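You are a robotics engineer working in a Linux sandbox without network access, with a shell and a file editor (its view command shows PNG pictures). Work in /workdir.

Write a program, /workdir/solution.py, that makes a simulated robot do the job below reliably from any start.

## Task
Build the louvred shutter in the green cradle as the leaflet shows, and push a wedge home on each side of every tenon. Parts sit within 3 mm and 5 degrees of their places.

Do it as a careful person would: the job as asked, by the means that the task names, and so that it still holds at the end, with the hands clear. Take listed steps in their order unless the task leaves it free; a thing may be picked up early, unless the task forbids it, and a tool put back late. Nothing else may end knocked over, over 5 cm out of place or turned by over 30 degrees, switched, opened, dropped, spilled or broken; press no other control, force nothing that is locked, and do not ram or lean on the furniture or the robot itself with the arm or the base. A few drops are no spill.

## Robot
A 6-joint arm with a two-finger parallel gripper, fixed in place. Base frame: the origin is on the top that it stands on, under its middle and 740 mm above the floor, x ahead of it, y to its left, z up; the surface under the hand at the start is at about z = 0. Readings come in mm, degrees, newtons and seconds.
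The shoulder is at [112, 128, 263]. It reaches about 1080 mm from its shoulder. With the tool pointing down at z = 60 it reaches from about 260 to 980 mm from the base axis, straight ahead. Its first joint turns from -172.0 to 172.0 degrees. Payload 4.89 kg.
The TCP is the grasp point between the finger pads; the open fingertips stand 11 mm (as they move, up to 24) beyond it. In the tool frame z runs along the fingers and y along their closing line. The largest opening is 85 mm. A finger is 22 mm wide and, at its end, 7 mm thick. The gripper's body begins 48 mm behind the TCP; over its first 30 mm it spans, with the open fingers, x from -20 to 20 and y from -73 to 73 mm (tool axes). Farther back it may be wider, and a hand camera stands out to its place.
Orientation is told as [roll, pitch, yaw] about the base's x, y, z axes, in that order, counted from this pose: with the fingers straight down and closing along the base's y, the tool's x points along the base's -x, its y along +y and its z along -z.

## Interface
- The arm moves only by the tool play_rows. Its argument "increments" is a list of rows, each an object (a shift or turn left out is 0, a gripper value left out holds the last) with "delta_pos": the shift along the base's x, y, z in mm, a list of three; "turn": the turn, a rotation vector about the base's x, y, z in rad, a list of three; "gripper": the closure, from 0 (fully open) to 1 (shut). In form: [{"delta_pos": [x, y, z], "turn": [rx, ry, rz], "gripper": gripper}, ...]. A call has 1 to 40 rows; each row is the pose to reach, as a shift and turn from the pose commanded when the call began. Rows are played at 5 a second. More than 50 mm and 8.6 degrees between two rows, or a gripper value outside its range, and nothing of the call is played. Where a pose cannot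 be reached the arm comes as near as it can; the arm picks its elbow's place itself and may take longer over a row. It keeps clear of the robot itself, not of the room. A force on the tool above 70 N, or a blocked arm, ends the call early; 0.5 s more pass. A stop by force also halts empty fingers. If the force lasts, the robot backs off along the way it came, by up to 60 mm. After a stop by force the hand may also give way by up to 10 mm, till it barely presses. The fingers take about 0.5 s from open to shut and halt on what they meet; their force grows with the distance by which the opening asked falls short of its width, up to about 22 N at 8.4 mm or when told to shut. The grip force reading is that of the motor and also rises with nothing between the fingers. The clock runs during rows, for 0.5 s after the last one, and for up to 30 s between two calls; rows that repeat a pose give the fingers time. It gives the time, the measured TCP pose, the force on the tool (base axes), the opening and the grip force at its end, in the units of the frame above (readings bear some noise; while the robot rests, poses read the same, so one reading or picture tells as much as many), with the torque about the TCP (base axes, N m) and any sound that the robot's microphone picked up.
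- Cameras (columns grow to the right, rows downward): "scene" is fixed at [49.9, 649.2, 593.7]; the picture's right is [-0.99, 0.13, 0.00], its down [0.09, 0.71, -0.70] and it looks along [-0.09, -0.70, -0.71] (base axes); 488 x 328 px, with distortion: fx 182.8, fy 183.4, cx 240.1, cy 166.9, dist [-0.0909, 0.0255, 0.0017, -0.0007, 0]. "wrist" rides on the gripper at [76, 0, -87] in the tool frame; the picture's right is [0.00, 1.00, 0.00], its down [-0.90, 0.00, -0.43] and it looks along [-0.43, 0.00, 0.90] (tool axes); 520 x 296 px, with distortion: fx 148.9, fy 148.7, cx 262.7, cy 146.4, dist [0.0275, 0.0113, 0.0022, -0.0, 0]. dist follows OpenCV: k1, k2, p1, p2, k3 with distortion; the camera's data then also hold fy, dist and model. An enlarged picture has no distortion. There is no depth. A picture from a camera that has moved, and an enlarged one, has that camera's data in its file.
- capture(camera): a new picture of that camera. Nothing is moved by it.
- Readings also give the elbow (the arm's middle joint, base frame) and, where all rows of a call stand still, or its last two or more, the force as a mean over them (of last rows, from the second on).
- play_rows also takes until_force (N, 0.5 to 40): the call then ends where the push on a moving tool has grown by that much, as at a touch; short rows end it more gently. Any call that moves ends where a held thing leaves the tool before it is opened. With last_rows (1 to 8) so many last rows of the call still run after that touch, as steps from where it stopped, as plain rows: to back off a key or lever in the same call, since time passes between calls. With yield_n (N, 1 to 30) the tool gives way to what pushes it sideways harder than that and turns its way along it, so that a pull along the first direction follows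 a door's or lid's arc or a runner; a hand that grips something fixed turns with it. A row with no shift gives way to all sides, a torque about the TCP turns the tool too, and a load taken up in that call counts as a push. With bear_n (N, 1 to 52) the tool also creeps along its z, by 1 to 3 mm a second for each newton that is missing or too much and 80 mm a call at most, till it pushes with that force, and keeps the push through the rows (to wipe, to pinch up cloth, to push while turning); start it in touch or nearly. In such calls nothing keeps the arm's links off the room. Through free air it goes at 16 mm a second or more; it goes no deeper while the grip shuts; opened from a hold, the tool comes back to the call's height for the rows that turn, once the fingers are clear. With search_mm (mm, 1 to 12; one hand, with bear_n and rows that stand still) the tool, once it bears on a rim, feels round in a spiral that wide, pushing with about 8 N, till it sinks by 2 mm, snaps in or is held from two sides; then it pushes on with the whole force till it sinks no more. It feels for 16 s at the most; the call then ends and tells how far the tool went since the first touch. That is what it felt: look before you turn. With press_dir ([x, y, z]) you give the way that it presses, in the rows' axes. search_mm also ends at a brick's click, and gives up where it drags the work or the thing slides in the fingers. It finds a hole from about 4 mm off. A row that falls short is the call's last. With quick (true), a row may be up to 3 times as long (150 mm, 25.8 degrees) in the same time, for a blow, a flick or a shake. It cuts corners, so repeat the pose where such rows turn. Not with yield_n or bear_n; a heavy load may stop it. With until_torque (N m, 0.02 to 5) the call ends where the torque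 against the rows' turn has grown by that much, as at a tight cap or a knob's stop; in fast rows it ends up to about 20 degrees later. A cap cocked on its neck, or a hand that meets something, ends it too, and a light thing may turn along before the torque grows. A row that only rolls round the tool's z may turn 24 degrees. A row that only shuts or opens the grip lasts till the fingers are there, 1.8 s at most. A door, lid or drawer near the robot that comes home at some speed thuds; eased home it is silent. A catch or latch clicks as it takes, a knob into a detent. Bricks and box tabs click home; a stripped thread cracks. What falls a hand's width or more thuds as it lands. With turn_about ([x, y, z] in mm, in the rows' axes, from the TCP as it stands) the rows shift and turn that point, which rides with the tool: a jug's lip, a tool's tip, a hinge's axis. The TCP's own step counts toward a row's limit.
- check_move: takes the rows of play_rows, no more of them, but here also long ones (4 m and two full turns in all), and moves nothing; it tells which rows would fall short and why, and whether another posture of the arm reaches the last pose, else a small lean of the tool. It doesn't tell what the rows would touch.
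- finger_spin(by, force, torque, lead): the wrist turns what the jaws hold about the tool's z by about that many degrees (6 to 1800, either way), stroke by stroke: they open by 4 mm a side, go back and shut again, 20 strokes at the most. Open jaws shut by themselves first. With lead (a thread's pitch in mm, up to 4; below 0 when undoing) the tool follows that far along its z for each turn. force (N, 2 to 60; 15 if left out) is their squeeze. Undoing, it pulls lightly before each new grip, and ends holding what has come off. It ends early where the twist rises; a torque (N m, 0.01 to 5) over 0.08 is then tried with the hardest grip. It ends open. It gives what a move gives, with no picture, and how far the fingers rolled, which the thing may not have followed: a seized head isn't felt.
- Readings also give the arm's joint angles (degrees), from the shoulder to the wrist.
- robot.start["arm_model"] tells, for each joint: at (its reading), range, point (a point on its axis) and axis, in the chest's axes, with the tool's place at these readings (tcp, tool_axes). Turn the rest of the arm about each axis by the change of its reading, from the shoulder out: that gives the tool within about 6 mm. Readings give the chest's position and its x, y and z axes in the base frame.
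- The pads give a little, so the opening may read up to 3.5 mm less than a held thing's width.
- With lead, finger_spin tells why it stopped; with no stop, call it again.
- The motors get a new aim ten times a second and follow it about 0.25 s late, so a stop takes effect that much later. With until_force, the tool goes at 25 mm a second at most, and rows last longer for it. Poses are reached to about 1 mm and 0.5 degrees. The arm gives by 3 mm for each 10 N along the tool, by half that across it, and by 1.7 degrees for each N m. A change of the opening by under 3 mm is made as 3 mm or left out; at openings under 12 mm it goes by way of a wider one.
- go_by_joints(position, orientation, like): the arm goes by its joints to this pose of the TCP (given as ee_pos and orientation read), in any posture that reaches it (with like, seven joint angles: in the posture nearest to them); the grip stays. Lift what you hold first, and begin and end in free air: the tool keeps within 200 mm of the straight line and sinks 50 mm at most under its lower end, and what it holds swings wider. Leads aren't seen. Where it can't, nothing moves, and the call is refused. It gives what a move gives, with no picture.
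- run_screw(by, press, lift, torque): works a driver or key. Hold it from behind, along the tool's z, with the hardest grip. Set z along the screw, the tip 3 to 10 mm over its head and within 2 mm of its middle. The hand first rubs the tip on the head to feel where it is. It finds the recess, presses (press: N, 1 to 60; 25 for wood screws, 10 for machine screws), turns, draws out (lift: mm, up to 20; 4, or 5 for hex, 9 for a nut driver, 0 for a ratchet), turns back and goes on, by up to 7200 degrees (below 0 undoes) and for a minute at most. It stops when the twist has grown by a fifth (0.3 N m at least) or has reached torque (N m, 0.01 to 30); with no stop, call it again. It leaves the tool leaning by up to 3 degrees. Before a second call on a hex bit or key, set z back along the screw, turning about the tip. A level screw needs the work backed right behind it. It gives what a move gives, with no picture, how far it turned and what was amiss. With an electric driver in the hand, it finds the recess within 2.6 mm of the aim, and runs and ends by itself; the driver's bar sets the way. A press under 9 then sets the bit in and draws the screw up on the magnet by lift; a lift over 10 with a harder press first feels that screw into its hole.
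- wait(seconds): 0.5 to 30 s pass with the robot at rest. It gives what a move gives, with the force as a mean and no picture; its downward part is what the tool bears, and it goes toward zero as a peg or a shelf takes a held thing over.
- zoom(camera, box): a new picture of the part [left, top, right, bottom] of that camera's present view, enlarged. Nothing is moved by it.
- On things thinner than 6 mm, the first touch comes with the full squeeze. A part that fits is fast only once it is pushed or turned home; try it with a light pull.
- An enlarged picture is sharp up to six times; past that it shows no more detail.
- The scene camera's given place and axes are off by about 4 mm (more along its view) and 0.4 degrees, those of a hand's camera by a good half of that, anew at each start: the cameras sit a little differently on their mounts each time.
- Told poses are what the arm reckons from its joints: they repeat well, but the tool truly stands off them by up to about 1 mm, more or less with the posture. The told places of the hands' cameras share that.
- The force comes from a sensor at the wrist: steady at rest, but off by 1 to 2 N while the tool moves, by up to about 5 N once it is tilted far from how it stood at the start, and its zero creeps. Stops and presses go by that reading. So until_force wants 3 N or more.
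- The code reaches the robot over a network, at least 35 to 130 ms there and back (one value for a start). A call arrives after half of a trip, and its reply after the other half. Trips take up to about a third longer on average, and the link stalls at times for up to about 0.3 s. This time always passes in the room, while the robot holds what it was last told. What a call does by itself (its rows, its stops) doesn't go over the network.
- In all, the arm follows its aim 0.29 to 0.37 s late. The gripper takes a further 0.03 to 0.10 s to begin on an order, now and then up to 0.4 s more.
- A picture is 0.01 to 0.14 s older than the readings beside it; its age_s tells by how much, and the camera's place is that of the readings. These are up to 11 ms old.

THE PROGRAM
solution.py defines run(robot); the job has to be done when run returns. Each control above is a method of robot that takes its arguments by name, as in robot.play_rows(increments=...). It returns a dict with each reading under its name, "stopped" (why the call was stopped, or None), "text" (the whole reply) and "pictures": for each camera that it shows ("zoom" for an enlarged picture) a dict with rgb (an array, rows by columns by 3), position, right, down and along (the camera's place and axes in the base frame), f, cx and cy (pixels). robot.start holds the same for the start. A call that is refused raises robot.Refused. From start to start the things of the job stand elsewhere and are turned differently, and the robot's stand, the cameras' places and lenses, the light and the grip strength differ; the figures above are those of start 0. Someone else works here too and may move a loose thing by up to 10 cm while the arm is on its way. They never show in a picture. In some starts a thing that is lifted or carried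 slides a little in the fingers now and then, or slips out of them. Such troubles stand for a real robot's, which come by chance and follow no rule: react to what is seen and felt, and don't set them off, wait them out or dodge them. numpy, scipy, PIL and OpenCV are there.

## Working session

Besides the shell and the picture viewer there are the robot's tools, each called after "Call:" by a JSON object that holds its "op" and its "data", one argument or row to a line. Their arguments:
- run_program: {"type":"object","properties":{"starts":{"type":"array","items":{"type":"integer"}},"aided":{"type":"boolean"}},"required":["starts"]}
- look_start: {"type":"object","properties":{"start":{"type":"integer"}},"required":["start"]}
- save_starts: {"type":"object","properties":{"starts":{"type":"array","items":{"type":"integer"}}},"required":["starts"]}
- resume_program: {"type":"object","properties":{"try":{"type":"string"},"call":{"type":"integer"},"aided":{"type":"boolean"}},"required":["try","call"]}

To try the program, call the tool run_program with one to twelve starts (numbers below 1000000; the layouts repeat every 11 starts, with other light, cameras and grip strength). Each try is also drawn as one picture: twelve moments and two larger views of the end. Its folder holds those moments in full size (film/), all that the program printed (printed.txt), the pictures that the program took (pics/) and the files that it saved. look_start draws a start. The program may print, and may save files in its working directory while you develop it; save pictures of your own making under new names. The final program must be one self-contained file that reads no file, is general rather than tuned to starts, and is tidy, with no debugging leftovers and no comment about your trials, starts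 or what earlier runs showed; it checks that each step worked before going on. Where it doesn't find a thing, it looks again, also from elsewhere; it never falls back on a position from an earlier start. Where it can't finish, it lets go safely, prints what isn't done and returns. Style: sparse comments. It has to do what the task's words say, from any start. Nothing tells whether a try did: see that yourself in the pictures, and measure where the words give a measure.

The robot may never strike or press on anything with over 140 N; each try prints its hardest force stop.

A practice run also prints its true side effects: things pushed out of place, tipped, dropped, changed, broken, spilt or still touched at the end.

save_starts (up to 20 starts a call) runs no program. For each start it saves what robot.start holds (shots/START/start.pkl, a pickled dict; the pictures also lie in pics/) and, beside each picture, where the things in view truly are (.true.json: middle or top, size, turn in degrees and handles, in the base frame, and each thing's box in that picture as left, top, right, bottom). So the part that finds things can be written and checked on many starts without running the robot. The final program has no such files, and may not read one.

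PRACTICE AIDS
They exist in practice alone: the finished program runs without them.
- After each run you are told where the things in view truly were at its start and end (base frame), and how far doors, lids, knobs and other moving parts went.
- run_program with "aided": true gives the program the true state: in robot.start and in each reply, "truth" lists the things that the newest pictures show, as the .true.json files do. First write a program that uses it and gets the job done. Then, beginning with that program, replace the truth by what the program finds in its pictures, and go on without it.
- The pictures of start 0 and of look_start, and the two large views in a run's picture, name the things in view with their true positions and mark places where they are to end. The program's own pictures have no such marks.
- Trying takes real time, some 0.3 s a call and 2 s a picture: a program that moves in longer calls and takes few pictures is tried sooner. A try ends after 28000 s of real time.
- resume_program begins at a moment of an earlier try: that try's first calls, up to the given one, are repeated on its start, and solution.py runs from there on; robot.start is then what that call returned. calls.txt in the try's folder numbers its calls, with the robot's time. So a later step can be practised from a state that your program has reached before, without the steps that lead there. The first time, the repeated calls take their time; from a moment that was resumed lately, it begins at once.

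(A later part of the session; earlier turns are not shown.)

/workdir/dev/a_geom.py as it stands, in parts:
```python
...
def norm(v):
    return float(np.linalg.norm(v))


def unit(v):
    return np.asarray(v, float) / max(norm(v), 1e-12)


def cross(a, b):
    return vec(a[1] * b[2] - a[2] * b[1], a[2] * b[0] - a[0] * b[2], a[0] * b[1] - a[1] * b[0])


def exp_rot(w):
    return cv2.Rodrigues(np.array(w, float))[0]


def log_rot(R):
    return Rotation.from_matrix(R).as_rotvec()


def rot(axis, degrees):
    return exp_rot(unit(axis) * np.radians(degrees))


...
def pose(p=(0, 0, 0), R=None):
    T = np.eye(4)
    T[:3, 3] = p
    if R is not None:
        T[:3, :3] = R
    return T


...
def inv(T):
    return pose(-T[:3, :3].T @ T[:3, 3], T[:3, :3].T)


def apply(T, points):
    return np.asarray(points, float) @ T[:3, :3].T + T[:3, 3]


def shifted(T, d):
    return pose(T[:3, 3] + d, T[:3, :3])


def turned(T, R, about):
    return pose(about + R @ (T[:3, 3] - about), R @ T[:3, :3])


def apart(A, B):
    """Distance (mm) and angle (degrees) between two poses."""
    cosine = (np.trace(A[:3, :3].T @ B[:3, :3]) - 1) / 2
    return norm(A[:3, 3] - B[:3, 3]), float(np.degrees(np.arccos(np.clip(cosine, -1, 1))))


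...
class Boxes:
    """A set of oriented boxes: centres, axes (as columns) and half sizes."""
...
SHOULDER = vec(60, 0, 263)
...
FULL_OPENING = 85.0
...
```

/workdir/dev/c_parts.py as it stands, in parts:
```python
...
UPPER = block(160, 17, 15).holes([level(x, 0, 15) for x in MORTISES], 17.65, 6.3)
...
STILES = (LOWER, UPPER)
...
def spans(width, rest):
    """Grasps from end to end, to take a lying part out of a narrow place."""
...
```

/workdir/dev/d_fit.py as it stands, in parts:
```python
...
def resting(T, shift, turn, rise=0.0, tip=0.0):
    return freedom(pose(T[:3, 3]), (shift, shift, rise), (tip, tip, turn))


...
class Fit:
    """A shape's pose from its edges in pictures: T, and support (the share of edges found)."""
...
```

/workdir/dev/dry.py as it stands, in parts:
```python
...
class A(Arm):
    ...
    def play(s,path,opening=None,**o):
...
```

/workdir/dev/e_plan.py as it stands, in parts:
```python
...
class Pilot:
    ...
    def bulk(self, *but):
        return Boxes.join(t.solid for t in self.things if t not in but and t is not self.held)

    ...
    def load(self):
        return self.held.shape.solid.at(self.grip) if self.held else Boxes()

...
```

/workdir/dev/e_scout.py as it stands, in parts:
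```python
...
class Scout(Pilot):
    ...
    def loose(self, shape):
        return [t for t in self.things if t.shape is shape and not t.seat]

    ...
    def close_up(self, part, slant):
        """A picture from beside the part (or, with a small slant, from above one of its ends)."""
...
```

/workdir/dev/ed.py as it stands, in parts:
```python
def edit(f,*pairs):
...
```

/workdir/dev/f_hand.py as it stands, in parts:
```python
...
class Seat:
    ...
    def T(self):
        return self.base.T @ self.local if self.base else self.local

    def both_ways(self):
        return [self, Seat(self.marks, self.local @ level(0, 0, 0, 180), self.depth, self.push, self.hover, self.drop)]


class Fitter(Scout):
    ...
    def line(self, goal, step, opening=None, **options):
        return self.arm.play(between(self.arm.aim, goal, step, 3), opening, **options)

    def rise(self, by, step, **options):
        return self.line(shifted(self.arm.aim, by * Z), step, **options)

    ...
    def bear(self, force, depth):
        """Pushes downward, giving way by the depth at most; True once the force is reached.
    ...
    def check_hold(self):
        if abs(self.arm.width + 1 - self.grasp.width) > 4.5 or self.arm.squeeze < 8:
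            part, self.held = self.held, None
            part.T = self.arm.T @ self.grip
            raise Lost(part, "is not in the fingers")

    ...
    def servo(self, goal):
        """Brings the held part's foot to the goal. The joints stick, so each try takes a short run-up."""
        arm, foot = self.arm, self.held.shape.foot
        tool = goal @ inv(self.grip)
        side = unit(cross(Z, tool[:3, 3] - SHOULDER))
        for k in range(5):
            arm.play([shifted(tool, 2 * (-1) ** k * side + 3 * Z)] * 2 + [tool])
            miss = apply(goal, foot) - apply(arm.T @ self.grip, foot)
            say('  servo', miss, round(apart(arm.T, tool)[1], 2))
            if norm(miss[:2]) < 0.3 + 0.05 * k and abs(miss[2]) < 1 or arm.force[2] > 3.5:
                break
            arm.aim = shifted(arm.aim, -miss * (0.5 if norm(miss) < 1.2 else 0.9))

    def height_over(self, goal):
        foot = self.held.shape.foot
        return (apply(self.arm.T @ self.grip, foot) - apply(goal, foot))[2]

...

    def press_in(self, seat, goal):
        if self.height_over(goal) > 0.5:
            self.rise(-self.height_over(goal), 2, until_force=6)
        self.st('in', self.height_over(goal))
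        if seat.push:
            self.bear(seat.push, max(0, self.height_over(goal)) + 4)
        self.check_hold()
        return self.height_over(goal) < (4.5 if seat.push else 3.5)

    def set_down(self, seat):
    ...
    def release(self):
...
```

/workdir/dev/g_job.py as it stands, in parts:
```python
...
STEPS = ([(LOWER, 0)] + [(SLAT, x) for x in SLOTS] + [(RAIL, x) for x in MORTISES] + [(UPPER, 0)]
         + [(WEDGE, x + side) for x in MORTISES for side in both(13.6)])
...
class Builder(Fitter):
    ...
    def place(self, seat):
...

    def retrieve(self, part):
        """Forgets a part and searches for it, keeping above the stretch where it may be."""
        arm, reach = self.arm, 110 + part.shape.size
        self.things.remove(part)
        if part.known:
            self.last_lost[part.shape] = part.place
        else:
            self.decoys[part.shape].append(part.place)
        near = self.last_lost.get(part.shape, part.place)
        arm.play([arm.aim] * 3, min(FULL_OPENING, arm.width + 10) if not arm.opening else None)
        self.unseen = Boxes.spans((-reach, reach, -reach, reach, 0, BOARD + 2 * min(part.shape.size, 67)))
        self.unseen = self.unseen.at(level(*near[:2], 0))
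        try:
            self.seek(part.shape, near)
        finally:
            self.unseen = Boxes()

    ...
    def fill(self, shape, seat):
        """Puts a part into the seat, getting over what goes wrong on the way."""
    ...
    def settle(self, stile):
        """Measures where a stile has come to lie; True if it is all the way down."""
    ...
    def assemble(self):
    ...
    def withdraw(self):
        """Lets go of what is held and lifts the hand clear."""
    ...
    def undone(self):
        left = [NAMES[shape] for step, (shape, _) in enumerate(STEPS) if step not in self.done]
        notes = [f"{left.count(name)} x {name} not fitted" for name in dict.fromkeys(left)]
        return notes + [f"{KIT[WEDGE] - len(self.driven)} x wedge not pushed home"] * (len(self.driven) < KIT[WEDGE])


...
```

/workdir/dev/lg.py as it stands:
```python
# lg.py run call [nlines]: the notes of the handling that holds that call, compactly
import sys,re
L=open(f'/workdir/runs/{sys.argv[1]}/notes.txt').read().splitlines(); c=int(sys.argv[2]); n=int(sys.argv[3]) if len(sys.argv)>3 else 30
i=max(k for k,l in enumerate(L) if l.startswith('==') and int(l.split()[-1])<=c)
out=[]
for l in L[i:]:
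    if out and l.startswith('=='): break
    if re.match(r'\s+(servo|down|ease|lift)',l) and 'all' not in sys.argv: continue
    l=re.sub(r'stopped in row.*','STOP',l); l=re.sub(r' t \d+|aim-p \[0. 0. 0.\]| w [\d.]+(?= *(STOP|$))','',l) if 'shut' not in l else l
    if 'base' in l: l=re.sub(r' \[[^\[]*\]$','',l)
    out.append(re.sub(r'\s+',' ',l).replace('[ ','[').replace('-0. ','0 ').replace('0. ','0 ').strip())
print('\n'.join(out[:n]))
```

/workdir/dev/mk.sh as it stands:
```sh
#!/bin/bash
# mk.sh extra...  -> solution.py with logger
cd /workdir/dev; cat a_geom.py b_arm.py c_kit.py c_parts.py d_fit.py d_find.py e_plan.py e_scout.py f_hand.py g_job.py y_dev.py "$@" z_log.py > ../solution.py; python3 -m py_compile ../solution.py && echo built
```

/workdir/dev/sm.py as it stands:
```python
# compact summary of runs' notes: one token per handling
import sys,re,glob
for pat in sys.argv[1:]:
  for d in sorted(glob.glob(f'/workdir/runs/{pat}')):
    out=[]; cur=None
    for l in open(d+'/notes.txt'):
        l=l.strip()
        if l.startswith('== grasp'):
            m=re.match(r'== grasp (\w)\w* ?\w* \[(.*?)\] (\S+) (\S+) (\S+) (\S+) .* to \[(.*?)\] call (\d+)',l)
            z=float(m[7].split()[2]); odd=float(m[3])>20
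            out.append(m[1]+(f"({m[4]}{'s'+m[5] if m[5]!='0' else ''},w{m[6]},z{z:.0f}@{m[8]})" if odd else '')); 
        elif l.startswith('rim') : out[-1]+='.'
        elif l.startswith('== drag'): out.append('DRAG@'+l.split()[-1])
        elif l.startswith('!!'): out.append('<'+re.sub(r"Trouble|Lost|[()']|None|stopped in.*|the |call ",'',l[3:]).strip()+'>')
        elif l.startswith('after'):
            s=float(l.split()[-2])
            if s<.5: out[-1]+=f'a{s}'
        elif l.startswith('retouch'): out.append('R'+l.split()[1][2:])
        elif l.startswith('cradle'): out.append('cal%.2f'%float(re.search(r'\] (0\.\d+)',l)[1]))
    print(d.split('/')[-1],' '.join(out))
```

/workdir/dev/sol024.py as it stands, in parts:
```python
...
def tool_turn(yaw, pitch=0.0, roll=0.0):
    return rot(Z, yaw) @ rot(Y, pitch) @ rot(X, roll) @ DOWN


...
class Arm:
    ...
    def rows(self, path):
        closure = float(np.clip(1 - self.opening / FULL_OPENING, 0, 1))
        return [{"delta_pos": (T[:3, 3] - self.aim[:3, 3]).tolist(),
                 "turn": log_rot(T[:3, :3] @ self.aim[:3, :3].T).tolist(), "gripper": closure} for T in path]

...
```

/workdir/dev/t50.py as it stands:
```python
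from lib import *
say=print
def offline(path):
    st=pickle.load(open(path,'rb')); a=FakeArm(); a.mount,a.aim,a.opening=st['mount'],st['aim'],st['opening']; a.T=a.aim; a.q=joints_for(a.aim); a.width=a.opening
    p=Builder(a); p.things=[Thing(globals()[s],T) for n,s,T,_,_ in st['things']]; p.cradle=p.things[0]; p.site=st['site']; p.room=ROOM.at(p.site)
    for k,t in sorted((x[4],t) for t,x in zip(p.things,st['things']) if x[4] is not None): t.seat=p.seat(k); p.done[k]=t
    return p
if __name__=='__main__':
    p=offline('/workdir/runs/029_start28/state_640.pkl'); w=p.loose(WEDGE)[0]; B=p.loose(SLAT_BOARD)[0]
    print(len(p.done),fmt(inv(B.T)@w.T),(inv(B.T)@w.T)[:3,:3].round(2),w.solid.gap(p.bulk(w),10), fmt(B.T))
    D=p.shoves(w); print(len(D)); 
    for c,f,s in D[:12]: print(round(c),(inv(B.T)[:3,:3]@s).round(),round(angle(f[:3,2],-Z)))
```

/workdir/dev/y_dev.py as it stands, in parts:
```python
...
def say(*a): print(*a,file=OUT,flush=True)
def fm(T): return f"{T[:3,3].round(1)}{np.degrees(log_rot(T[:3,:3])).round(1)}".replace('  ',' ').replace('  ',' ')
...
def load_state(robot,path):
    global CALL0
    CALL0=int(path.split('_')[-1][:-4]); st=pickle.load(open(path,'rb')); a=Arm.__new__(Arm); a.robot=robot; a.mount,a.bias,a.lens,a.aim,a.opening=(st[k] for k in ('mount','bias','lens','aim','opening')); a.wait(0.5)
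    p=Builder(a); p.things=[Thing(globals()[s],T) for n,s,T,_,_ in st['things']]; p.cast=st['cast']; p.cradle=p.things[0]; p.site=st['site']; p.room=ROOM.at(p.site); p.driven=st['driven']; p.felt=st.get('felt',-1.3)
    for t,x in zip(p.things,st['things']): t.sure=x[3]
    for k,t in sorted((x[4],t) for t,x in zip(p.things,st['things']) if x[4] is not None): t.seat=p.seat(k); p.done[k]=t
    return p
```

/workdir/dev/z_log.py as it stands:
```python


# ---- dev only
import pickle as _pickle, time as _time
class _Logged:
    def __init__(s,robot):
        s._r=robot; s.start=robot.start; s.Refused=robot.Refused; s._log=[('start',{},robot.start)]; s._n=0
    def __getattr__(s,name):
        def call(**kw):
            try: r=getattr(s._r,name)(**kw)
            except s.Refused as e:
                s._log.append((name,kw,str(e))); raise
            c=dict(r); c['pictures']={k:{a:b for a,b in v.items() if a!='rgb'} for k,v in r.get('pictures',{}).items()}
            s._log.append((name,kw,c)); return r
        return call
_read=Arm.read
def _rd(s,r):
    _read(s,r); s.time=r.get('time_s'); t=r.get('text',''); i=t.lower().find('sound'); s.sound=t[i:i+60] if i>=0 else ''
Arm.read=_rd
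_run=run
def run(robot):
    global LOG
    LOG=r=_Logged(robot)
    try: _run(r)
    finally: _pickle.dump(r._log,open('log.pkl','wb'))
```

```bash
cd /workdir/dev; cat ed.py; python3 - <<'E'
from ed import edit
edit('f_hand.py',
('''    def press_in(self, seat, goal):
        if self.height_over(goal) > 0.5:
            self.rise(-self.height_over(goal), 2, until_force=6)
        self.st('in', self.height_over(goal))
        if seat.push:
            self.bear(seat.push, max(0, self.height_over(goal)) + 4)
        self.check_hold()
        return self.height_over(goal) < (4.5 if seat.push else 3.5)
''','''    def rock(self, goal):
        """Moves the held stile round in widening loops under a light push, so that slats find their slots."""
        middle = shifted(self.arm.T, -2 * Z)
        loops = [goal[:3, :3] @ (rot(Z, 45 * k) @ X * (1.6, 1, 0)) * (1 + k / 14) for k in range(28)]
        self.arm.play([shifted(middle, shift) for shift in [0 * Z, *loops, 0 * Z, 0 * Z]])

    def press_in(self, seat, goal):
        upper = self.held.shape is UPPER
        for _ in range(3):
            if self.height_over(goal) > 0.5:
                self.rise(-self.height_over(goal), 2, until_force=6)
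            self.st('in', self.height_over(goal))
            if upper and 2.5 < self.height_over(goal) < 10:
                self.rock(goal)
                self.st('rocked', self.height_over(goal))
            if seat.push:
                self.bear(seat.push, max(0, self.height_over(goal)) + 4)
            self.check_hold()
            if not upper or not 2.5 < self.height_over(goal) < 10:
                break
            self.line(shifted(self.arm.T, -Z), 4)
        return self.height_over(goal) < (2.5 if upper else 4.5 if seat.push else 3.5)
'''))
edit('g_job.py',
('''    def retrieve(self, part):
        """Forgets a part and searches for it, keeping above the stretch where it may be."""
        arm, reach = self.arm, 110 + part.shape.size
        self.things.remove(part)
''','''    def on_shutter(self, stile):
        """Looks whether the upper stile lies on the shutter, more or less far down."""
        seat = self.seat(STEPS.index((UPPER, 0))).T
        stile.T = shifted(seat, 17 * Z)
        pictures = [self.close_up(stile, slant) for slant in (0.35, 0.9)]
        fits = [Fit(UPPER, shifted(seat, z * Z), pictures, resting(shifted(seat, z * Z), 3, 1, 4, 1.5), self.bulk(stile))
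                for z in (4, 17, 31)]
        fit = max(fits, key=lambda fit: fit.support)
        say('on shutter', [round(f.support, 2) for f in fits], fm(inv(seat) @ fit.T))
        stile.T, stile.sure = fit.T, True
        return fit.support > 0.6

    def retrieve(self, part):
        """Forgets a part and searches for it, keeping above the stretch where it may be."""
        arm, reach = self.arm, 110 + part.shape.size
        arm.play([arm.aim] * 3, min(FULL_OPENING, arm.width + 10) if not arm.opening else None)
        if part.shape is UPPER and part.place[2] > 100 and norm((part.place - self.cradle.place)[:2]) < 100:
            if self.on_shutter(part):
                return
        self.things.remove(part)
'''),
('''        arm.play([arm.aim] * 3, min(FULL_OPENING, arm.width + 10) if not arm.opening else None)
        self.unseen = Boxes.spans((-reach''','''        self.unseen = Boxes.spans((-reach'''))
E
cat > e20.py <<'E'
def run(robot):
    p=load_state(robot,STATE)
    try: p.assemble()
    except Exception as e: print('Stopped',e); say(__import__('traceback').format_exc())
    p.withdraw(); print(p.undone())
E
echo "STATE='/workdir/runs/041_start112/state_346.pkl'" > st.py; ./mk.sh st.py e20.py
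```

```text
def edit(f,*pairs):
    s=open(f).read()
    for a,b in pairs:
        if isinstance(a,tuple):
            i=s.index(a[0]); j=s.index(a[1],i); s=s[:i]+b+s[j:]
        else:
            assert s.count(a)==1,(f,a,s.count(a)); s=s.replace(a,b)
    open(f,'w').write(s)
built
```

Call:
{"op": "resume_program", "data": {
  "try": "041_start112",
  "call": 346
}}

```text
start 112: the program ran to its end; ended at 1087 s after 322 calls; force stops 0; side effects: none; picture: runs/042_start112/film.png
truly, at the start (base frame, mm): lower stile middle [63.0, 428.0, 23.0], turned 47.0 degrees; upper stile middle [25.0, 571.0, 22.0], turned 24.0 degrees; tenoned rail middle [56.0, 285.0, 76.0], turned -43.0 degrees; tenoned rail middle [130.0, 366.0, 76.0], turned -43.0 degrees; tenoned rail middle [205.0, 446.0, 76.0], turned -43.0 degrees; oak slat middle [400.0, -88.0, 64.0], turned -45.0 degrees; oak slat middle [448.0, -136.0, 64.0], turned -45.0 degrees; oak slat middle [456.0, -32.0, 64.0], turned -45.0 degrees; oak slat middle [504.0, -80.0, 64.0], turned -45.0 degrees; oak slat middle [513.0, 25.0, 64.0], turned -45.0 degrees; oak slat middle [561.0, -23.0, 64.0], turned -45.0 degrees; oak slat middle [569.0, 81.0, 64.0], turned -45.0 degrees; oak slat middle [617.0, 33.0, 64.0], turned -45.0 degrees; small walnut wedge middle [511.0, -250.0, 25.0], turned -99.0 degrees; small walnut wedge middle [572.0, -175.0, 25.0], turned -63.0 degrees; small walnut wedge middle [631.0, 98.0, 8.0], turned -142.0 degrees
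truly, at the end (base frame, mm): lower stile middle [311.0, 183.0, 29.0], turned -45.0 degrees; upper stile middle [311.0, 183.0, 149.0], turned -45.0 degrees; tenoned rail middle [213.0, 281.0, 98.0], turned -45.0 degrees; tenoned rail middle [409.0, 86.0, 98.0], turned -45.0 degrees; tenoned rail middle [311.0, 183.0, 98.0], turned -45.0 degrees; oak slat middle [351.0, 143.0, 86.0], turned 0.0 degrees; oak slat middle [271.0, 223.0, 86.0], turned 0.0 degrees; oak slat middle [288.0, 206.0, 86.0], turned 0.0 degrees; oak slat middle [237.0, 257.0, 86.0], turned 0.0 degrees; oak slat middle [254.0, 240.0, 86.0], turned 0.0 degrees; oak slat middle [385.0, 109.0, 86.0], turned 0.0 degrees; oak slat middle [368.0, 126.0, 86.0], turned 0.0 degrees; small walnut wedge middle [223.0, 271.0, 163.0], turned -45.0 degrees; small walnut wedge middle [301.0, 192.0, 163.0], turned 135.0 degrees; small walnut wedge middle [321.0, 173.0, 163.0], turned -45.0 degrees; small walnut wedge middle [399.0, 95.0, 163.0], turned 135.0 degrees
[]
```

```bash
cd /workdir; python3 dev/lg.py 042_start112 10 40; python3 dev/sm.py '042*'
```

```text
== grasp upper stile [25. 571. 23.] 0.0 0 0 34 [0 0 0.] to [310 184. 149.] call 6
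pre upper stile [-0.2 -0.1 0 ][0 -0.1 -0.1] 0.87 55
shut t 556 aim-p [-1. 0.8 -0.1] F [0.6 0.5 0.4] w 33.9
held [0.1 0.1 0 ][0 0.3 0.1] 0.8 35 slid [0 0.1 0.3][0 -0.1 0.1] 0.8
base [0 1. 0.][0 0 -0.] 0.85 47
held [-0.1 0.1 0 ][0 0.4 -0.1] 0.83 34 slid [-0.2 0.1 0.4][0 0.1 -0.1] 0.84
base [0 0.9 0 ][0 0 -0.] 0.85 47
rim h=-6.2 aim-p [-0.2 0.2 0.2] F [0.7 0 0.8]
in h=22.3 F [0 0.1 1.2] STOP
bear [0.1 0 ] h=0.1 aim-p [-0.6 -0.4 -4.9] F [-0.9 1.6 11.7]
bear [0.4 0.3] h=0.7 aim-p [-1.4 -1. -8.7] F [-3.2 1.3 22.4]
bear [0.4 0.1] h=1.0 aim-p [-1.9 -1.1 -10.4] F [-4. 2.7 27.4]
held [-0.6 -0.1 0 ][0 -2.8 -0.2] 0.85 36 slid [-0.5 -0.2 -0.3][0 -2.7 -0.2] 0.85
base [0 0.8 0 ][0 0 -0.] 0.85 48
rim h=-1.1 F [1.1 -0.2 1.3] STOP
held [-0.6 -0.1 0 ][0 -1.6 -0.2] 0.83 36 slid [-0.6 -0.1 -0.2][0 -1.5 -0.2] 0.83
base [0 0.8 0 ][0 0 -0.] 0.85 45
rim h=-6.3 aim-p [0.6 0 0.3] F [0.8 -1. -0.8]
in h=1.0 aim-p [0.4 -0.4 -0.6] F [0.7 -0.4 1.2]
bear [0.3 -0.5] h=1.4 aim-p [-0.4 -0.3 -4.2] F [0.9 -0.4 11. ]
bear [0.4 -0.4] h=1.6 aim-p [-1.2 -0.4 -8.7] F [-1.4 1.3 25.9]
after [0.8 -0.4 0 ][0 0 0.] 0.81 60
stile [0.3 -1.5 149. ][0 0 0.] 0.83
touch h=-0.6 F [0 0.6 1.6] STOP
touch h=-0.1 F [0.2 0.1 1.6] STOP
-- state 397 done 13
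inspect wedge 0.97 ['0.77+0.95', '0.78+0.96', '0.33+0.55', '0.39+0.59'] [667.7 -89. 25.1][0 0 -168.4] tilt 0.0
inspect wedge 0.96 ['0.73+0.94', '0.76+0.94', '0.35+0.59', '0.45+0.66'] [510.7 -249.7 24.6][0 0 -97.7] tilt 0.0
inspect wedge 0.97 ['0.75+0.97', '0.77+0.95', '0.36+0.59', '0.42+0.52'] [571.8 -174.4 25.2][0 0 -63.1] tilt 0.0
inspect wedge 0.96 ['0.73+0.95', '0.70+0.96', '0.37+0.58', '0.43+0.58'] [734.9 -37.4 17.1][0 0 95.] tilt 0.0
inspect wedge 0.98 ['0.71+0.95', '0.72+0.94', '0.32+0.55', '0.40+0.62'] [260.9 -208.4 17.3][0 0 87.1] tilt 0.0
inspect wedge 0.93 ['0.52+0.76', '0.69+0.90', '0.41+0.61', '0.48+0.78', '0.51+0.66', '0.77+0.95', '0.44+0.70', '0.46+0.75'] [631.9 98.9 9.1][-94. -61.6 -78.3] tilt 99.5
inspect wedge 0.93 ['0.52+0.75', '0.73+0.97', '0.44+0.81', '0.59+0.85', '0.37+0.56', '0.65+0.91', '0.38+0.76', '0.48+0.78'] [631.8 99. 9.4][-96.6 -53.5 -71.9] tilt 99.8
042_start112 u... w. w. w. w. w. w(110s0.0,w11.6,z3@186) w(52s0.0,w11.6,z28@207). w. R-1.0 R-1.2 R-0.9 R-0.8 R-0.7 R-0.8
```

```bash
cd /workdir; python3 dev/lg.py 042_start112 10 40 all | grep -n "servo\|rim\|in h"; for d in runs/041* runs/033*; do echo $d $(awk '/== grasp upper/{f=1} f&&/servo/{print $NF} /rim/{if(f){print "|"$2}} /== grasp wedge/{f=0}' $d/notes.txt); done; cat dev/t61.py; sed -n 1,12p runs/042_start112/calls.txt | cut -c1-200
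```

```text
10:servo [-0.58 0.35 0.07] 0.63
11:servo [-0.48 0.55 -0.03] 0.55
12:servo [0.02 -0.05 0.07] 0.55
13:rim h=-6.2 aim-p [-0.2 0.2 0.2] F [0.7 0 0.8]
14:in h=22.3 F [0 0.1 1.2] STOP
20:servo [-0.11 0.44 -0.09] 0.51
21:servo [0.19 0.25 -0.19] 0.6
22:rim h=-1.1 F [1.1 -0.2 1.3] STOP
25:servo [-0.44 -0.07 -0.17] 0.11
26:servo [-0.04 0.13 0.23] 0.07
27:rim h=-6.3 aim-p [0.6 0 0.3] F [0.8 -1. -0.8]
28:in h=1.0 aim-p [0.4 -0.4 -0.6] F [0.7 -0.4 1.2]
runs/041_start110
runs/041_start111 0.88 0.79 |h=-1.6 0.35 |h=-1.8 0.31 |h=-5.5
runs/041_start112 0.68 0.68 0.68 |h=-5.4
runs/041_start113
runs/041_start114 0.17 0.17 |h=-6.1
runs/041_start115
runs/033_start101 0.59 0.61 |h=-6.3
runs/033_start103 0.17 0.17 |h=-6.1
runs/033_start104 0.23 0.23 |h=-5.5
runs/033_start105 0.95 0.95 0.95 |h=-5.2
runs/033_start106 1.1 0.86 |h=-5.8
runs/033_start108 0.24 0.22 0.24 |h=-5.4 0.54 0.44 0.54 0.44 |h=-5.9
from t50 import *
import lib
np.set_printoptions(precision=1,suppress=True,linewidth=200)
def at(run,state,call):
    p=offline(f'/workdir/runs/{run}/state_{state}.pkl'); L=pickle.load(open(f'/workdir/runs/{run}/log.pkl','rb')); r=[x[2] for x in L[:call+1] if 'ee_pos' in x[2]][-1]; a=p.arm
    a.T=a.aim=reading_pose(r); a.q=np.array(r['joint angles'])[[0,1,3,4,5,6]]; a.width=r['gripper_width']; return p,a
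def why(p,q,hand):
    if q is None: return None
    T,links=arm_frames(q); h=hand.at(T); ob=p.obstacles()
    return dict(q=q.round(),mast=round(q[1]-np.interp(q[0],MAST_FIRST,MAST_LEAN)),up=round((h+links[2:]).gap(links[:1]+TRUNK,25)),fore=round(h.gap(links[1:2],25)),stand=round(h.gap(STAND,25)),hand=round(h.gap(ob,22),1),links=round(links[1:].gap(ob,30)-8,1))
if __name__=='__main__':
  for run,state,call,shape,step in (('041_start110',99,107,SLAT,2),('041_start113',319,326,RAIL,11)):
    p,a=at(run,state,call); part,hold,seat=p.next_move(shape,p.seat(step)) if 0 else (None,None,None)
    q0=offline(f'/workdir/runs/{run}/state_{state}.pkl'); part,hold,seat=q0.next_move(shape,q0.seat(step)); g=hold[2]
    part=p.things[q0.things.index(part)]; p.held,p.grip=part,inv(g.tool); hand=hand_boxes(a.width)+p.load()
    goal=shifted(seat.T,(seat.depth+30)*Z+seat.hover)@g.tool
    print(run,a.aim[:3,3],goal[:3,3],g.lean); print(why(p,joints_for(a.aim),hand)); print(why(p,joints_for(goal),hand)); print(p.route(goal,a.width) is not None)
1 3.2 s play_rows
2 3.3 s zoom
3 6.7 s play_rows
4 6.8 s zoom
5 10.2 s play_rows
6 10.3 s zoom
7 17.0 s play_rows
8 17.1 s zoom
9 17.2 s zoom
10 17.3 s zoom
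11 17.4 s zoom
12 21.5 s play_rows
```

```bash
cd /workdir; python3 - <<'E'
import pickle,numpy as np
L=pickle.load(open('runs/042_start112/log.pkl','rb'))
for i,(n,kw,r) in enumerate(L[:45]):
    if i>11 and n=='play_rows':
        print(i,len(kw['increments']),np.round(np.degrees(kw['increments'][-1]['turn']),2),r['ee_pos'],r['orientation'],r['ft_torque'],r['joint angles'][-1],'STOP' if r['stopped'] else '')
E
```

```text
12 3 [-0.  0. -0.] [24.4, 571.2, 82.9] [-4.9, -2.2, 23.7] [0.02, 0.14, -0.05] 58.5 
13 15 [  5.26   1.07 -68.58] [310.4, 183.1, 224.4] [-0.2, -0.6, -45.0] [-0.04, 0.12, 0.0] 56.1 
14 1 [-0.  0. -0.] [310.5, 183.3, 224.4] [-0.2, -0.6, -45.0] [-0.06, 0.11, 0.0] 56.1 
16 5 [-0.17 -0.21 -0.08] [309.6, 182.5, 200.8] [-0.2, -0.6, -45.4] [0.05, 0.03, 0.01] 56.5 
18 3 [-0.11 -0.12  0.12] [309.7, 182.5, 197.9] [-0.2, -0.6, -45.5] [-0.05, 0.06, 0.0] 56.5 
19 3 [-0.  0.  0.] [309.6, 182.3, 198.0] [-0.2, -0.6, -45.4] [0.0, 0.03, -0.01] 56.4 
20 3 [-0.  0.  0.] [309.1, 182.9, 197.9] [-0.2, -0.6, -45.4] [-0.02, 0.06, -0.02] 56.6 
21 8 [-0.  0.  0.] [309.2, 182.5, 188.8] [-0.2, -0.8, -45.5] [-0.07, 0.03, -0.02] 56.7 
22 12 [-0.  0.  0.] [309.2, 182.5, 187.3] [-0.2, -0.8, -45.5] [-0.06, -0.05, -0.01] 56.7 STOP
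23 4 [-0. -0.  0.] [309.3, 182.5, 187.2] [0.0, -0.8, -45.4] [-0.1, 0.02, 0.01] 56.5 
24 4 [-0. -0.  0.] [309.6, 182.8, 186.6] [0.1, -0.9, -45.4] [-0.04, 0.06, 0.01] 56.5 
25 2 [-0. -0.  0.] [309.6, 182.6, 186.3] [0.3, -0.9, -45.4] [-0.05, 0.0, 0.02] 56.4 
26 9 [ 0.28 -0.43  0.11] [310.1, 182.6, 200.1] [0.1, -0.9, -45.0] [-0.07, 0.07, -0.02] 56.1 
28 3 [2.42 2.66 0.47] [309.6, 181.0, 198.0] [0.2, 2.4, -44.5] [-0.07, 0.08, 0.0] 52.8 
29 3 [ 0. -0. -0.] [309.3, 181.2, 198.1] [0.2, 2.4, -44.4] [0.0, -0.03, 0.0] 52.9 
30 8 [ 0. -0. -0.] [309.8, 181.4, 193.8] [0.3, 2.6, -44.4] [0.07, 0.14, 0.04] 52.7 STOP
31 3 [-0. -0. -0.] [309.7, 181.3, 200.2] [0.2, 2.4, -44.4] [0.03, 0.12, -0.02] 52.9 
33 3 [-0.89 -0.68 -0.51] [311.1, 182.9, 198.1] [0.1, 1.4, -45.0] [0.04, 0.07, 0.0] 54.4 
34 3 [ 0. -0.  0.] [310.7, 182.7, 197.7] [0.1, 1.4, -44.9] [0.01, 0.0, 0.0] 54.4 
35 8 [-0. -0.  0.] [310.1, 182.8, 188.6] [0.1, 1.4, -44.9] [0.09, 0.08, 0.02] 54.4 
36 12 [-0. -0.  0.] [310.3, 183.2, 165.9] [0.1, 1.7, -44.9] [0.04, 0.1, 0.03] 54.2 
37 4 [-0. -0.  0.] [310.6, 182.7, 164.5] [0.0, 1.3, -44.9] [-0.17, 0.14, 0.0] 54.5 
38 4 [-0. -0.  0.] [310.7, 182.8, 164.3] [0.3, 1.0, -44.9] [-0.27, 0.08, 0.0] 54.6 
39 5 [-0. -0.  0.] [309.8, 182.4, 164.8] [0.3, 1.1, -44.9] [-0.07, -0.1, 0.0] 54.4 
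40 3 [-0. -0.  0.] [309.3, 182.5, 164.6] [-0.2, 1.7, -44.9] [-0.03, 0.08, 0.0] 54.3 
41 4 [-0. -0.  0.] [309.2, 182.4, 180.2] [-0.2, 1.7, -44.9] [0.05, -0.02, -0.02] 54.3 
42 3 [-0. -0.  0.] [309.8, 181.6, 219.4] [-0.1, 1.7, -44.9] [-0.03, 0.05, -0.03] 54.1 
44 11 [ 11.11   1.45 -74.84] [280.8, 135.9, 248.9] [0.0, 11.8, -120.0] [0.01, 0.02, 0.01] 107.6 
```

```bash
cd /workdir/dev; cat > t64.py <<'E'
from lib import *
import pickle,sys
np.set_printoptions(precision=2,suppress=True,linewidth=200)
for run in ('041_start111','041_start112','041_start114'):
    L=pickle.load(open(f'/workdir/runs/{run}/log.pkl','rb'))
    R=lambda r: tool_turn(r['orientation'][2],r['orientation'][1],r['orientation'][0])
    A=R(L[0][2]); out=[]
    for i,(n,kw,r) in enumerate(L):
        if n!='play_rows' or isinstance(r,str): continue
        A=exp_rot(np.array(kw['increments'][-1]['turn']))@A
        if r['stopped'] or 'out of reach' in r['text']: A=R(r); continue
        e=np.degrees(log_rot(R(r)@A.T)); rows=kw['increments']
        servo=len(rows)==3 and rows[0]['delta_pos']==rows[1]['delta_pos'] and rows[1]['delta_pos']!=rows[2]['delta_pos']
        out.append((i,servo,*e))
    o=np.array(out); s=o[o[:,1]>0]
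    print(run,'servo rms',np.sqrt((s[:,2:]**2).mean(0)),'max',np.abs(s[:,2:]).max(0),'all',np.sqrt((o[:,2:]**2).mean(0)))
    if run.endswith('112'): print(o[(o[:,0]>355)&(o[:,0]<369)])
    else: print(s[:30,4])
E
python3 t64.py
```

```text
041_start111 servo rms [0.17 0.18 0.24] max [0.3  0.46 0.54] all [0.16 0.26 0.23]
[-0.11 -0.11  0.22  0.22  0.22  0.22  0.07  0.07  0.2   0.2   0.26  0.26  0.26  0.26  0.26  0.12  0.12 -0.16 -0.16 -0.16 -0.16 -0.16  0.24  0.24  0.24  0.24  0.24 -0.13 -0.17 -0.17]
041_start112 servo rms [0.27 0.16 0.22] max [0.55 0.37 0.45] all [0.22 0.17 0.17]
[[356.     0.     0.13  -0.22  -0.06]
 [357.     0.     0.13  -0.22  -0.06]
 [358.     0.    -0.47  -0.02  -0.05]
 [359.     0.    -0.47  -0.02  -0.05]
 [361.     0.     0.    -0.09  -0.36]
 [363.     1.    -0.29  -0.37  -0.45]
 [364.     1.    -0.29  -0.37  -0.45]
 [365.     1.    -0.29  -0.37  -0.45]
 [366.     0.    -0.57  -0.65  -0.45]
 [368.     0.     0.07   0.07  -0.  ]]
041_start114 servo rms [0.15 0.16 0.16] max [0.37 0.34 0.29] all [0.15 0.26 0.13]
[-0.1   0.16  0.06  0.16  0.1   0.1  -0.01 -0.01  0.09 -0.01 -0.02 -0.02 -0.02  0.22  0.22  0.22  0.22 -0.27 -0.27 -0.27 -0.29 -0.29  0.11  0.11 -0.11 -0.11 -0.01 -0.01 -0.01 -0.01]
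```

```bash
cd /workdir/dev; grep -n "^def " a_geom.py | cut -c1-110; grep -n -A4 "^def turned" a_geom.py; python3 - <<'E'
from ed import edit
edit('f_hand.py',
(('''        tool = goal @ inv(self.grip)
        side = unit''','''    def height_over'''),'''        tool, long = goal @ inv(self.grip), self.held.shape in STILES
        side = unit(cross(Z, tool[:3, 3] - SHOULDER))
        askew = turned(tool, rot(Z, 1.5 * long), goal[:3, 3])
        for k in range(5):
            arm.play([shifted(askew, 2 * (-1) ** k * side + 3 * Z)] * 2 + [tool])
            miss = apply(goal, foot) - apply(arm.T @ self.grip, foot)
            twist = long * np.degrees(log_rot(tool[:3, :3] @ arm.T[:3, :3].T)[2])
            say('  servo', miss, round(twist, 2), round(apart(arm.T, tool)[1], 2))
            if max(norm(miss[:2]), 2 * abs(twist)) < 0.3 + 0.05 * k and abs(miss[2]) < 1 or arm.force[2] > 3.5:
                break
            arm.aim = shifted(turned(arm.aim, rot(Z, -twist), goal[:3, 3]), -miss * (0.5 if norm(miss) < 1.2 else 0.9))

'''))
E
sed -n '/def servo/,/def height_over/p' f_hand.py; ./mk.sh st.py e20.py
```

```text
17:def vec(*values):
21:def norm(v):
25:def unit(v):
29:def cross(a, b):
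33:def exp_rot(w):
37:def log_rot(R):
41:def rot(axis, degrees):
45:def angle(a, b):
49:def heading(v):
53:def pose(p=(0, 0, 0), R=None):
61:def level(x, y, z, yaw=0.0):
65:def inv(T):
69:def apply(T, points):
73:def shifted(T, d):
77:def turned(T, R, about):
81:def apart(A, B):
87:def between(A, B, step=45.0, turn=8.0):
175:def joints_for(T):
198:def arm_frames(q):
219:def tip_reach(width):
224:def finger_boxes(width):
230:def palm_boxes(width):
236:def hand_boxes(width):
240:def self_clear(q, links, hand, leeway):
77:def turned(T, R, about):
78-    return pose(about + R @ (T[:3, 3] - about), R @ T[:3, :3])
79-
80-
81-def apart(A, B):
    def servo(self, goal):
        """Brings the held part's foot to the goal. The joints stick, so each try takes a short run-up."""
        arm, foot = self.arm, self.held.shape.foot
        tool, long = goal @ inv(self.grip), self.held.shape in STILES
        side = unit(cross(Z, tool[:3, 3] - SHOULDER))
        askew = turned(tool, rot(Z, 1.5 * long), goal[:3, 3])
        for k in range(5):
            arm.play([shifted(askew, 2 * (-1) ** k * side + 3 * Z)] * 2 + [tool])
            miss = apply(goal, foot) - apply(arm.T @ self.grip, foot)
            twist = long * np.degrees(log_rot(tool[:3, :3] @ arm.T[:3, :3].T)[2])
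            say('  servo', miss, round(twist, 2), round(apart(arm.T, tool)[1], 2))
            if max(norm(miss[:2]), 2 * abs(twist)) < 0.3 + 0.05 * k and abs(miss[2]) < 1 or arm.force[2] > 3.5:
                break
            arm.aim = shifted(turned(arm.aim, rot(Z, -twist), goal[:3, 3]), -miss * (0.5 if norm(miss) < 1.2 else 0.9))

    def height_over(self, goal):
built
```

```bash
cd /workdir/dev; cat > e21.py <<'E'
def run(robot):
    p=load_state(robot,'/workdir/runs/041_start112/state_346.pkl'); a=p.arm; a.aim=a.T.copy(); a.opening=0
    s=p.loose(UPPER)[0]; seat=p.seat(12)
    seat,g=min(((w,g) for w in seat.both_ways() for g in UPPER.grasps[:14] if g.lean==0 and g.skew==0),key=lambda o:apart(o[0].T@o[1].tool,a.T)[1])
    p.held,p.grasp=s,g; p.grip=p.taken=inv(g.tool); goal=seat.T@pose((0,.8,0))
    print('h',p.height_over(goal)); ok=p.press_in(seat,goal); print(ok,p.height_over(goal))
    s.T=seat.T; p.release(); print(p.settle(s))
E
./mk.sh e21.py; sed -n 365,376p ../runs/041_start112/calls.txt
```

```text
built
365 568.2 s play_rows
366 570.5 s play_rows
367 572.1 s play_rows
368 573.6 s play_rows
369 575.1 s play_rows
370 576.7 s play_rows
371 578.2 s play_rows
372 579.7 s play_rows
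373 580.9 s play_rows
374 582.0 s play_rows
375 584.1 s play_rows
376 585.6 s play_rows
```

Call:
{"op": "resume_program", "data": {
  "try": "041_start112",
  "call": 367
}}

```text
start 112: the program ran to its end; ended at 605 s after 17 calls; force stops 0; side effects: none; picture: runs/043_start112/film.png
truly, at the start (base frame, mm): lower stile middle [63.0, 428.0, 23.0], turned 47.0 degrees; upper stile middle [25.0, 571.0, 22.0], turned 24.0 degrees; tenoned rail middle [56.0, 285.0, 76.0], turned -43.0 degrees; tenoned rail middle [130.0, 366.0, 76.0], turned -43.0 degrees; tenoned rail middle [205.0, 446.0, 76.0], turned -43.0 degrees; oak slat middle [400.0, -88.0, 64.0], turned -45.0 degrees; oak slat middle [448.0, -136.0, 64.0], turned -45.0 degrees; oak slat middle [456.0, -32.0, 64.0], turned -45.0 degrees; oak slat middle [504.0, -80.0, 64.0], turned -45.0 degrees; oak slat middle [513.0, 25.0, 64.0], turned -45.0 degrees; oak slat middle [561.0, -23.0, 64.0], turned -45.0 degrees; oak slat middle [569.0, 81.0, 64.0], turned -45.0 degrees; oak slat middle [617.0, 33.0, 64.0], turned -45.0 degrees; small walnut wedge middle [511.0, -250.0, 25.0], turned -99.0 degrees; small walnut wedge middle [572.0, -175.0, 25.0], turned -63.0 degrees; small walnut wedge middle [631.0, 98.0, 8.0], turned -142.0 degrees
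truly, at the end (base frame, mm): lower stile middle [310.0, 183.0, 29.0], turned -45.0 degrees; upper stile middle [310.0, 183.0, 149.0], turned -45.0 degrees; tenoned rail middle [213.0, 281.0, 98.0], turned -45.0 degrees; tenoned rail middle [408.0, 86.0, 98.0], turned -45.0 degrees; tenoned rail middle [310.0, 183.0, 98.0], turned -45.0 degrees; oak slat middle [351.0, 143.0, 86.0], turned 0.0 degrees; oak slat middle [334.0, 160.0, 86.0], turned 0.0 degrees; oak slat middle [270.0, 223.0, 86.0], turned 0.0 degrees; oak slat middle [287.0, 206.0, 86.0], turned 0.0 degrees; oak slat middle [236.0, 257.0, 86.0], turned 0.0 degrees; oak slat middle [253.0, 240.0, 86.0], turned 0.0 degrees; oak slat middle [385.0, 109.0, 86.0], turned 0.0 degrees; oak slat middle [368.0, 126.0, 86.0], turned 0.0 degrees; small walnut wedge middle [511.0, -249.0, 25.0], turned -99.0 degrees; small walnut wedge middle [261.0, -208.0, 17.0], turned 86.0 degrees; small walnut wedge middle [572.0, -174.0, 25.0], turned -63.0 degrees
h 21.822900871065002
True -0.276976046509418
True
```

```bash
cd /workdir; cut -c1-130 runs/043_start112/notes.txt; echo "STATE='/workdir/runs/041_start113/state_319.pkl'" > dev/st.py; dev/mk.sh st.py e20.py
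```

```text
    in h=0.9 t 576 aim-p [-0.2  0.1 -0.9] F [ 1.2 -0.6  1. ] w 33.9  
    bear [0.3 0.3] h=0.9 t 578 aim-p [-1.  -0.6 -5. ] F [-0.4  1.4 12.2] w 33.9  
    bear [0.3 0.2] h=1.1 t 579 aim-p [-1.6 -1.  -9.1] F [-0.8  2.9 23.1] w 33.9  
    bear [0.2 0.2] h=1.2 t 580 aim-p [ -1.9  -1.2 -11. ] F [ 0.6  1.9 27.8] w 33.9  
    ease  t 582 aim-p [-0.6  0.2 -0.4] F [2.2 1.6 1.3] w 33.9  
stile [ 0.2 -1.5 149. ][ 0. 0. -0.] 0.82
    touch h=-0.5 t 596 aim-p [0. 0. 0.] F [0.5 0.2 1. ] w 0.0 stopped in row 18: the force on the tool 
    touch h=-0.2 t 603 aim-p [0. 0. 0.] F [0.7 0.1 1.6] w 0.0 stopped in row 17: the force on the tool 
built
```

Call:
{"op": "resume_program", "data": {
  "try": "041_start113",
  "call": 319
}}

```text
start 113: the program ran to its end; ended at 1170 s after 318 calls; force stops 0; side effects: none; picture: runs/044_start113/film.png
truly, at the start (base frame, mm): lower stile middle [69.0, 393.0, 23.0], turned 36.0 degrees; upper stile middle [26.0, 453.0, 23.0], turned 36.0 degrees; tenoned rail middle [35.0, 254.0, 76.0], turned -54.0 degrees; tenoned rail middle [124.0, 319.0, 76.0], turned -54.0 degrees; tenoned rail middle [337.0, 461.0, 19.0], turned 121.0 degrees; oak slat middle [435.0, -124.0, 64.0], turned -45.0 degrees; oak slat middle [483.0, -172.0, 64.0], turned -45.0 degrees; oak slat middle [491.0, -67.0, 64.0], turned -45.0 degrees; oak slat middle [540.0, -115.0, 64.0], turned -45.0 degrees; oak slat middle [548.0, -11.0, 64.0], turned -45.0 degrees; oak slat middle [596.0, -59.0, 64.0], turned -45.0 degrees; oak slat middle [605.0, 46.0, 64.0], turned -45.0 degrees; oak slat middle [653.0, -2.0, 64.0], turned -45.0 degrees; small walnut wedge middle [408.0, -305.0, 17.0], turned -132.0 degrees; small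 walnut wedge middle [568.0, -224.0, 25.0], turned -37.0 degrees; small walnut wedge middle [658.0, -71.0, 25.0], turned 134.0 degrees
truly, at the end (base frame, mm): lower stile middle [347.0, 148.0, 29.0], turned -45.0 degrees; upper stile middle [347.0, 148.0, 149.0], turned -45.0 degrees; tenoned rail middle [249.0, 246.0, 98.0], turned -45.0 degrees; tenoned rail middle [347.0, 148.0, 98.0], turned -45.0 degrees; tenoned rail middle [445.0, 51.0, 98.0], turned 135.0 degrees; oak slat middle [307.0, 188.0, 86.0], turned 0.0 degrees; oak slat middle [324.0, 172.0, 86.0], turned 0.0 degrees; oak slat middle [273.0, 222.0, 86.0], turned 0.0 degrees; oak slat middle [290.0, 205.0, 86.0], turned 0.0 degrees; oak slat middle [387.0, 108.0, 86.0], turned 0.0 degrees; oak slat middle [370.0, 125.0, 86.0], turned 0.0 degrees; oak slat middle [421.0, 74.0, 86.0], turned 0.0 degrees; oak slat middle [404.0, 91.0, 86.0], turned 0.0 degrees; small walnut wedge middle [259.0, 235.0, 163.0], turned -45.0 degrees; small walnut wedge middle [337.0, 158.0, 163.0], turned -46.0 degrees; small walnut wedge middle [357.0, 138.0, 163.0], turned 132.0 degrees
[]
```

```bash
cd /workdir; python3 dev/sm.py '044*'; grep -n "servo" runs/044_start113/notes.txt | sed -n 1,14p | cut -c1-80; python3 dev/lg.py 044_start113 12 14 all
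```

```text
044_start113 r(90s0.0,w20,z17@2) r(-35s0.0,w20,z98@22). u. w. w. w. w. w. w. R-1.8 R-2.0 R-1.3 R-1.1 R-1.5 R-1.5
18:  servo [-1.24 -0.12 -0.22] 0.0 0.39
19:  servo [0.79 1.07 0.4 ] 0.0 0.38
20:  servo [-0.77 -0.19 -0.32] 0.0 0.41
21:  servo [ 0.03  0.01 -0.12] 0.0 0.41
24:  servo [-0.15 -0.9  -0.03] 0.0 0.5
25:  servo [0.46 0.08 0.07] 0.0 0.41
26:  servo [-0.35 -0.2  -0.03] 0.0 0.5
27:  servo [ 0.45 -0.1  -0.23] 0.0 0.5
28:  servo [ 0.55 -0.1  -0.53] 0.0 0.5
45:  servo [0.3  0.44 0.38] -0.14 0.42
46:  servo [0.2  0.45 0.68] 0.26 0.47
47:  servo [-0.1   0.74  0.08] -0.24 0.46
48:  servo [ 0.2  -0.35  0.18] 0.36 0.53
49:  servo [-0.14 -0.09 -0.12] 0.06 0.3
== grasp rail [337. 461. 19.] 115.0 90 0.0 20 [0 3. -66.] to [-48. 545. 17.] call 2
pre rail [-0.3 0 1. ][0.1 -0.2 0 ] 0.82 82
down aim-p [-0.4 -1. 0.3] F [0.4 -0.2 -0.4]
shut t 632 aim-p [-0.3 -1. 0.3] F [0.1 -0.2 -0.4] w 20.0
lift aim-p [-1. -1.2 0.5] F [1.1 -0.1 -1.3]
held [-0.7 0 0 ][-0.1 -0.8 -0.2] 0.69 32 slid [-2.4 0 -1.4][-0.1 0.6 -0.2] 0.72
set h=-2.3 F [0.3 -0.7 0.2] STOP
ease aim-p [0 0 0.3] F [0.3 -0.6 0 ]
inspect rail 0.77 ['0.81+0.77', '0.81+0.77', '0.54+0.72', '0.52+0.64', '0.51+0.66', '0.52+0.66', '0.31+0.63', '0.35+0.50'] [-49.2 544.9 17.2][-80.9 46.7 -46.7] tilt 90.0
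```

```bash
cd /workdir/dev; sed -i 's/rot(Z, -twist), goal/rot(Z, -0.55 * twist), goal/' f_hand.py; sed -i 's/a.aim=a.T.copy(); a.opening=0/a.aim=shifted(a.T,vec(-2.1,-1,-11.7)); a.opening=0/; s/    print(.h.,p.height_over(goal));/    p.line(shifted(a.T,-Z),4); print(p.height_over(goal));/' e21.py; ./mk.sh e21.py
```

```text
built
```

Call:
{"op": "resume_program", "data": {
  "try": "041_start112",
  "call": 374
}}

```text
start 112: the program ran to its end; ended at 659 s after 40 calls; force stops 0; side effects: none; picture: runs/045_start112/film.png
truly, at the start (base frame, mm): lower stile middle [63.0, 428.0, 23.0], turned 47.0 degrees; upper stile middle [25.0, 571.0, 22.0], turned 24.0 degrees; tenoned rail middle [56.0, 285.0, 76.0], turned -43.0 degrees; tenoned rail middle [130.0, 366.0, 76.0], turned -43.0 degrees; tenoned rail middle [205.0, 446.0, 76.0], turned -43.0 degrees; oak slat middle [400.0, -88.0, 64.0], turned -45.0 degrees; oak slat middle [448.0, -136.0, 64.0], turned -45.0 degrees; oak slat middle [456.0, -32.0, 64.0], turned -45.0 degrees; oak slat middle [504.0, -80.0, 64.0], turned -45.0 degrees; oak slat middle [513.0, 25.0, 64.0], turned -45.0 degrees; oak slat middle [561.0, -23.0, 64.0], turned -45.0 degrees; oak slat middle [569.0, 81.0, 64.0], turned -45.0 degrees; oak slat middle [617.0, 33.0, 64.0], turned -45.0 degrees; small walnut wedge middle [511.0, -250.0, 25.0], turned -99.0 degrees; small walnut wedge middle [572.0, -175.0, 25.0], turned -63.0 degrees; small walnut wedge middle [631.0, 98.0, 8.0], turned -142.0 degrees
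truly, at the end (base frame, mm): lower stile middle [311.0, 183.0, 29.0], turned -45.0 degrees; upper stile middle [311.0, 183.0, 153.0], turned -45.0 degrees; tenoned rail middle [214.0, 281.0, 98.0], turned -45.0 degrees; tenoned rail middle [409.0, 85.0, 98.0], turned -45.0 degrees; tenoned rail middle [311.0, 183.0, 98.0], turned -45.0 degrees; oak slat middle [351.0, 143.0, 86.0], turned 0.0 degrees; oak slat middle [334.0, 160.0, 86.0], turned 0.0 degrees; oak slat middle [271.0, 224.0, 86.0], turned 0.0 degrees; oak slat middle [288.0, 207.0, 86.0], turned 0.0 degrees; oak slat middle [237.0, 257.0, 86.0], turned 0.0 degrees; oak slat middle [254.0, 240.0, 86.0], turned 0.0 degrees; oak slat middle [385.0, 110.0, 86.0], turned 0.0 degrees; oak slat middle [368.0, 126.0, 86.0], turned 0.0 degrees; small walnut wedge middle [511.0, -249.0, 25.0], turned -99.0 degrees; small walnut wedge middle [261.0, -208.0, 17.0], turned 86.0 degrees; small walnut wedge middle [572.0, -174.0, 25.0], turned -63.0 degrees
4.625326816401099
False 3.7177308687896016
False
```

```bash
cd /workdir; cut -c1-130 runs/045_start112/notes.txt; cat > dev/e22.py <<'E'
def run(robot):
    p=load_state(robot,'/workdir/runs/041_start112/state_397.pkl')
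    s=p.fill(UPPER,p.seat(12)); print(p.settle(s))
E
dev/mk.sh e22.py
```

```text
    in h=4.5 t 586 aim-p [0. 0. 0.] F [0.6 0.6 1.1] w 33.9 stopped in row 3: the force on the tool  
    rocked h=4.3 t 593 aim-p [-0.4 -0.1 -1.8] F [-0.2  0.6  7. ] w 33.9  
    bear [0.1 0.5] h=0.2 t 594 aim-p [-1.  -1.  -6.6] F [-0.2  0.5 17.2] w 33.9  
    bear [0.5 0. ] h=0.3 t 596 aim-p [-1.7 -1.  -9.1] F [-2.4  2.8 26. ] w 33.9  
    in h=4.2 t 598 aim-p [0. 0. 0.] F [-0.3  0.3  0.8] w 33.9 stopped in row 3: the force on the tool  
    rocked h=4.2 t 605 aim-p [ 0.   0.1 -2. ] F [0.5 0.8 5.7] w 33.9  
    bear [0.5 0. ] h=0.1 t 607 aim-p [-1.  -0.3 -6.9] F [-0.7  1.8 17.2] w 33.9  
    bear [0.2 0.4] h=0.2 t 608 aim-p [-1.3 -0.8 -9.4] F [-0.3 -0.5 24.7] w 33.9  
    bear [0.2 0.1] h=0.3 t 609 aim-p [ -1.6  -1.  -11.3] F [-1.7  0.8 29.9] w 33.9  
    in h=4.3 t 612 aim-p [0. 0. 0.] F [0.2 0.3 1. ] w 33.9 stopped in row 3: the force on the tool  
    rocked h=4.0 t 619 aim-p [ 0.3 -0.1 -1.7] F [0.7 0.7 3.1] w 33.9  
    bear [ 0.2 -0.5] h=0.2 t 620 aim-p [-0.4  0.  -6.5] F [-1.3  2.4 17.4] w 33.9  
    bear [0.3 0.1] h=0.5 t 621 aim-p [-0.9 -0.4 -8.7] F [-1.2  1.3 25.1] w 33.9  
    ease  t 623 aim-p [0.2 0.1 0.1] F [0.9 0.1 1.5] w 33.9  
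stile [ -0.1 -0.7 149. ][0. 0. 0.1] 0.73
    touch h=6.3 t 636 aim-p [0. 0. 0.] F [-0.2  0.6  1.6] w 0.0 stopped in row 14: the force on the tool 
    bear [ 0.2 -0.5] h=0.5 t 638 aim-p [-0.8  0.3 -4.5] F [-1.8  1.2 14.4] w 0.0  
    bear [0.2 0. ] h=0.7 t 639 aim-p [-1.3 -0.  -7.8] F [-1.9  0.9 22.3] w 0.0  
    bear [0.3 0. ] h=0.8 t 640 aim-p [-1.8 -0.1 -9.7] F [-2.6  1.3 27.5] w 0.0  
    retouch h=6.2 t 643 aim-p [0. 0. 0.] F [-0.7  0.2  1.5] w 0.0 stopped in row 4: the force on the tool  
    touch h=1.6 t 650 aim-p [0. 0. 0.] F [ 1.1 -0.5  1.1] w 0.0 stopped in row 16: the force on the tool 
    bear [0.5 0.5] h=0.3 t 652 aim-p [-0.9 -1.  -4.7] F [-0.3  1.3 14.2] w 0.0  
    bear [0.1 0. ] h=0.5 t 653 aim-p [-1.1 -1.2 -8.1] F [-0.9  2.  21.9] w 0.0  
    bear [0.4 0.4] h=0.6 t 654 aim-p [ -1.6  -1.8 -10. ] F [-1.3  2.2 28.4] w 0.0  
    retouch h=1.6 t 658 aim-p [0. 0. 0.] F [0.6 0.4 1.5] w 0.0 stopped in row 5: the force on the tool  
built
```

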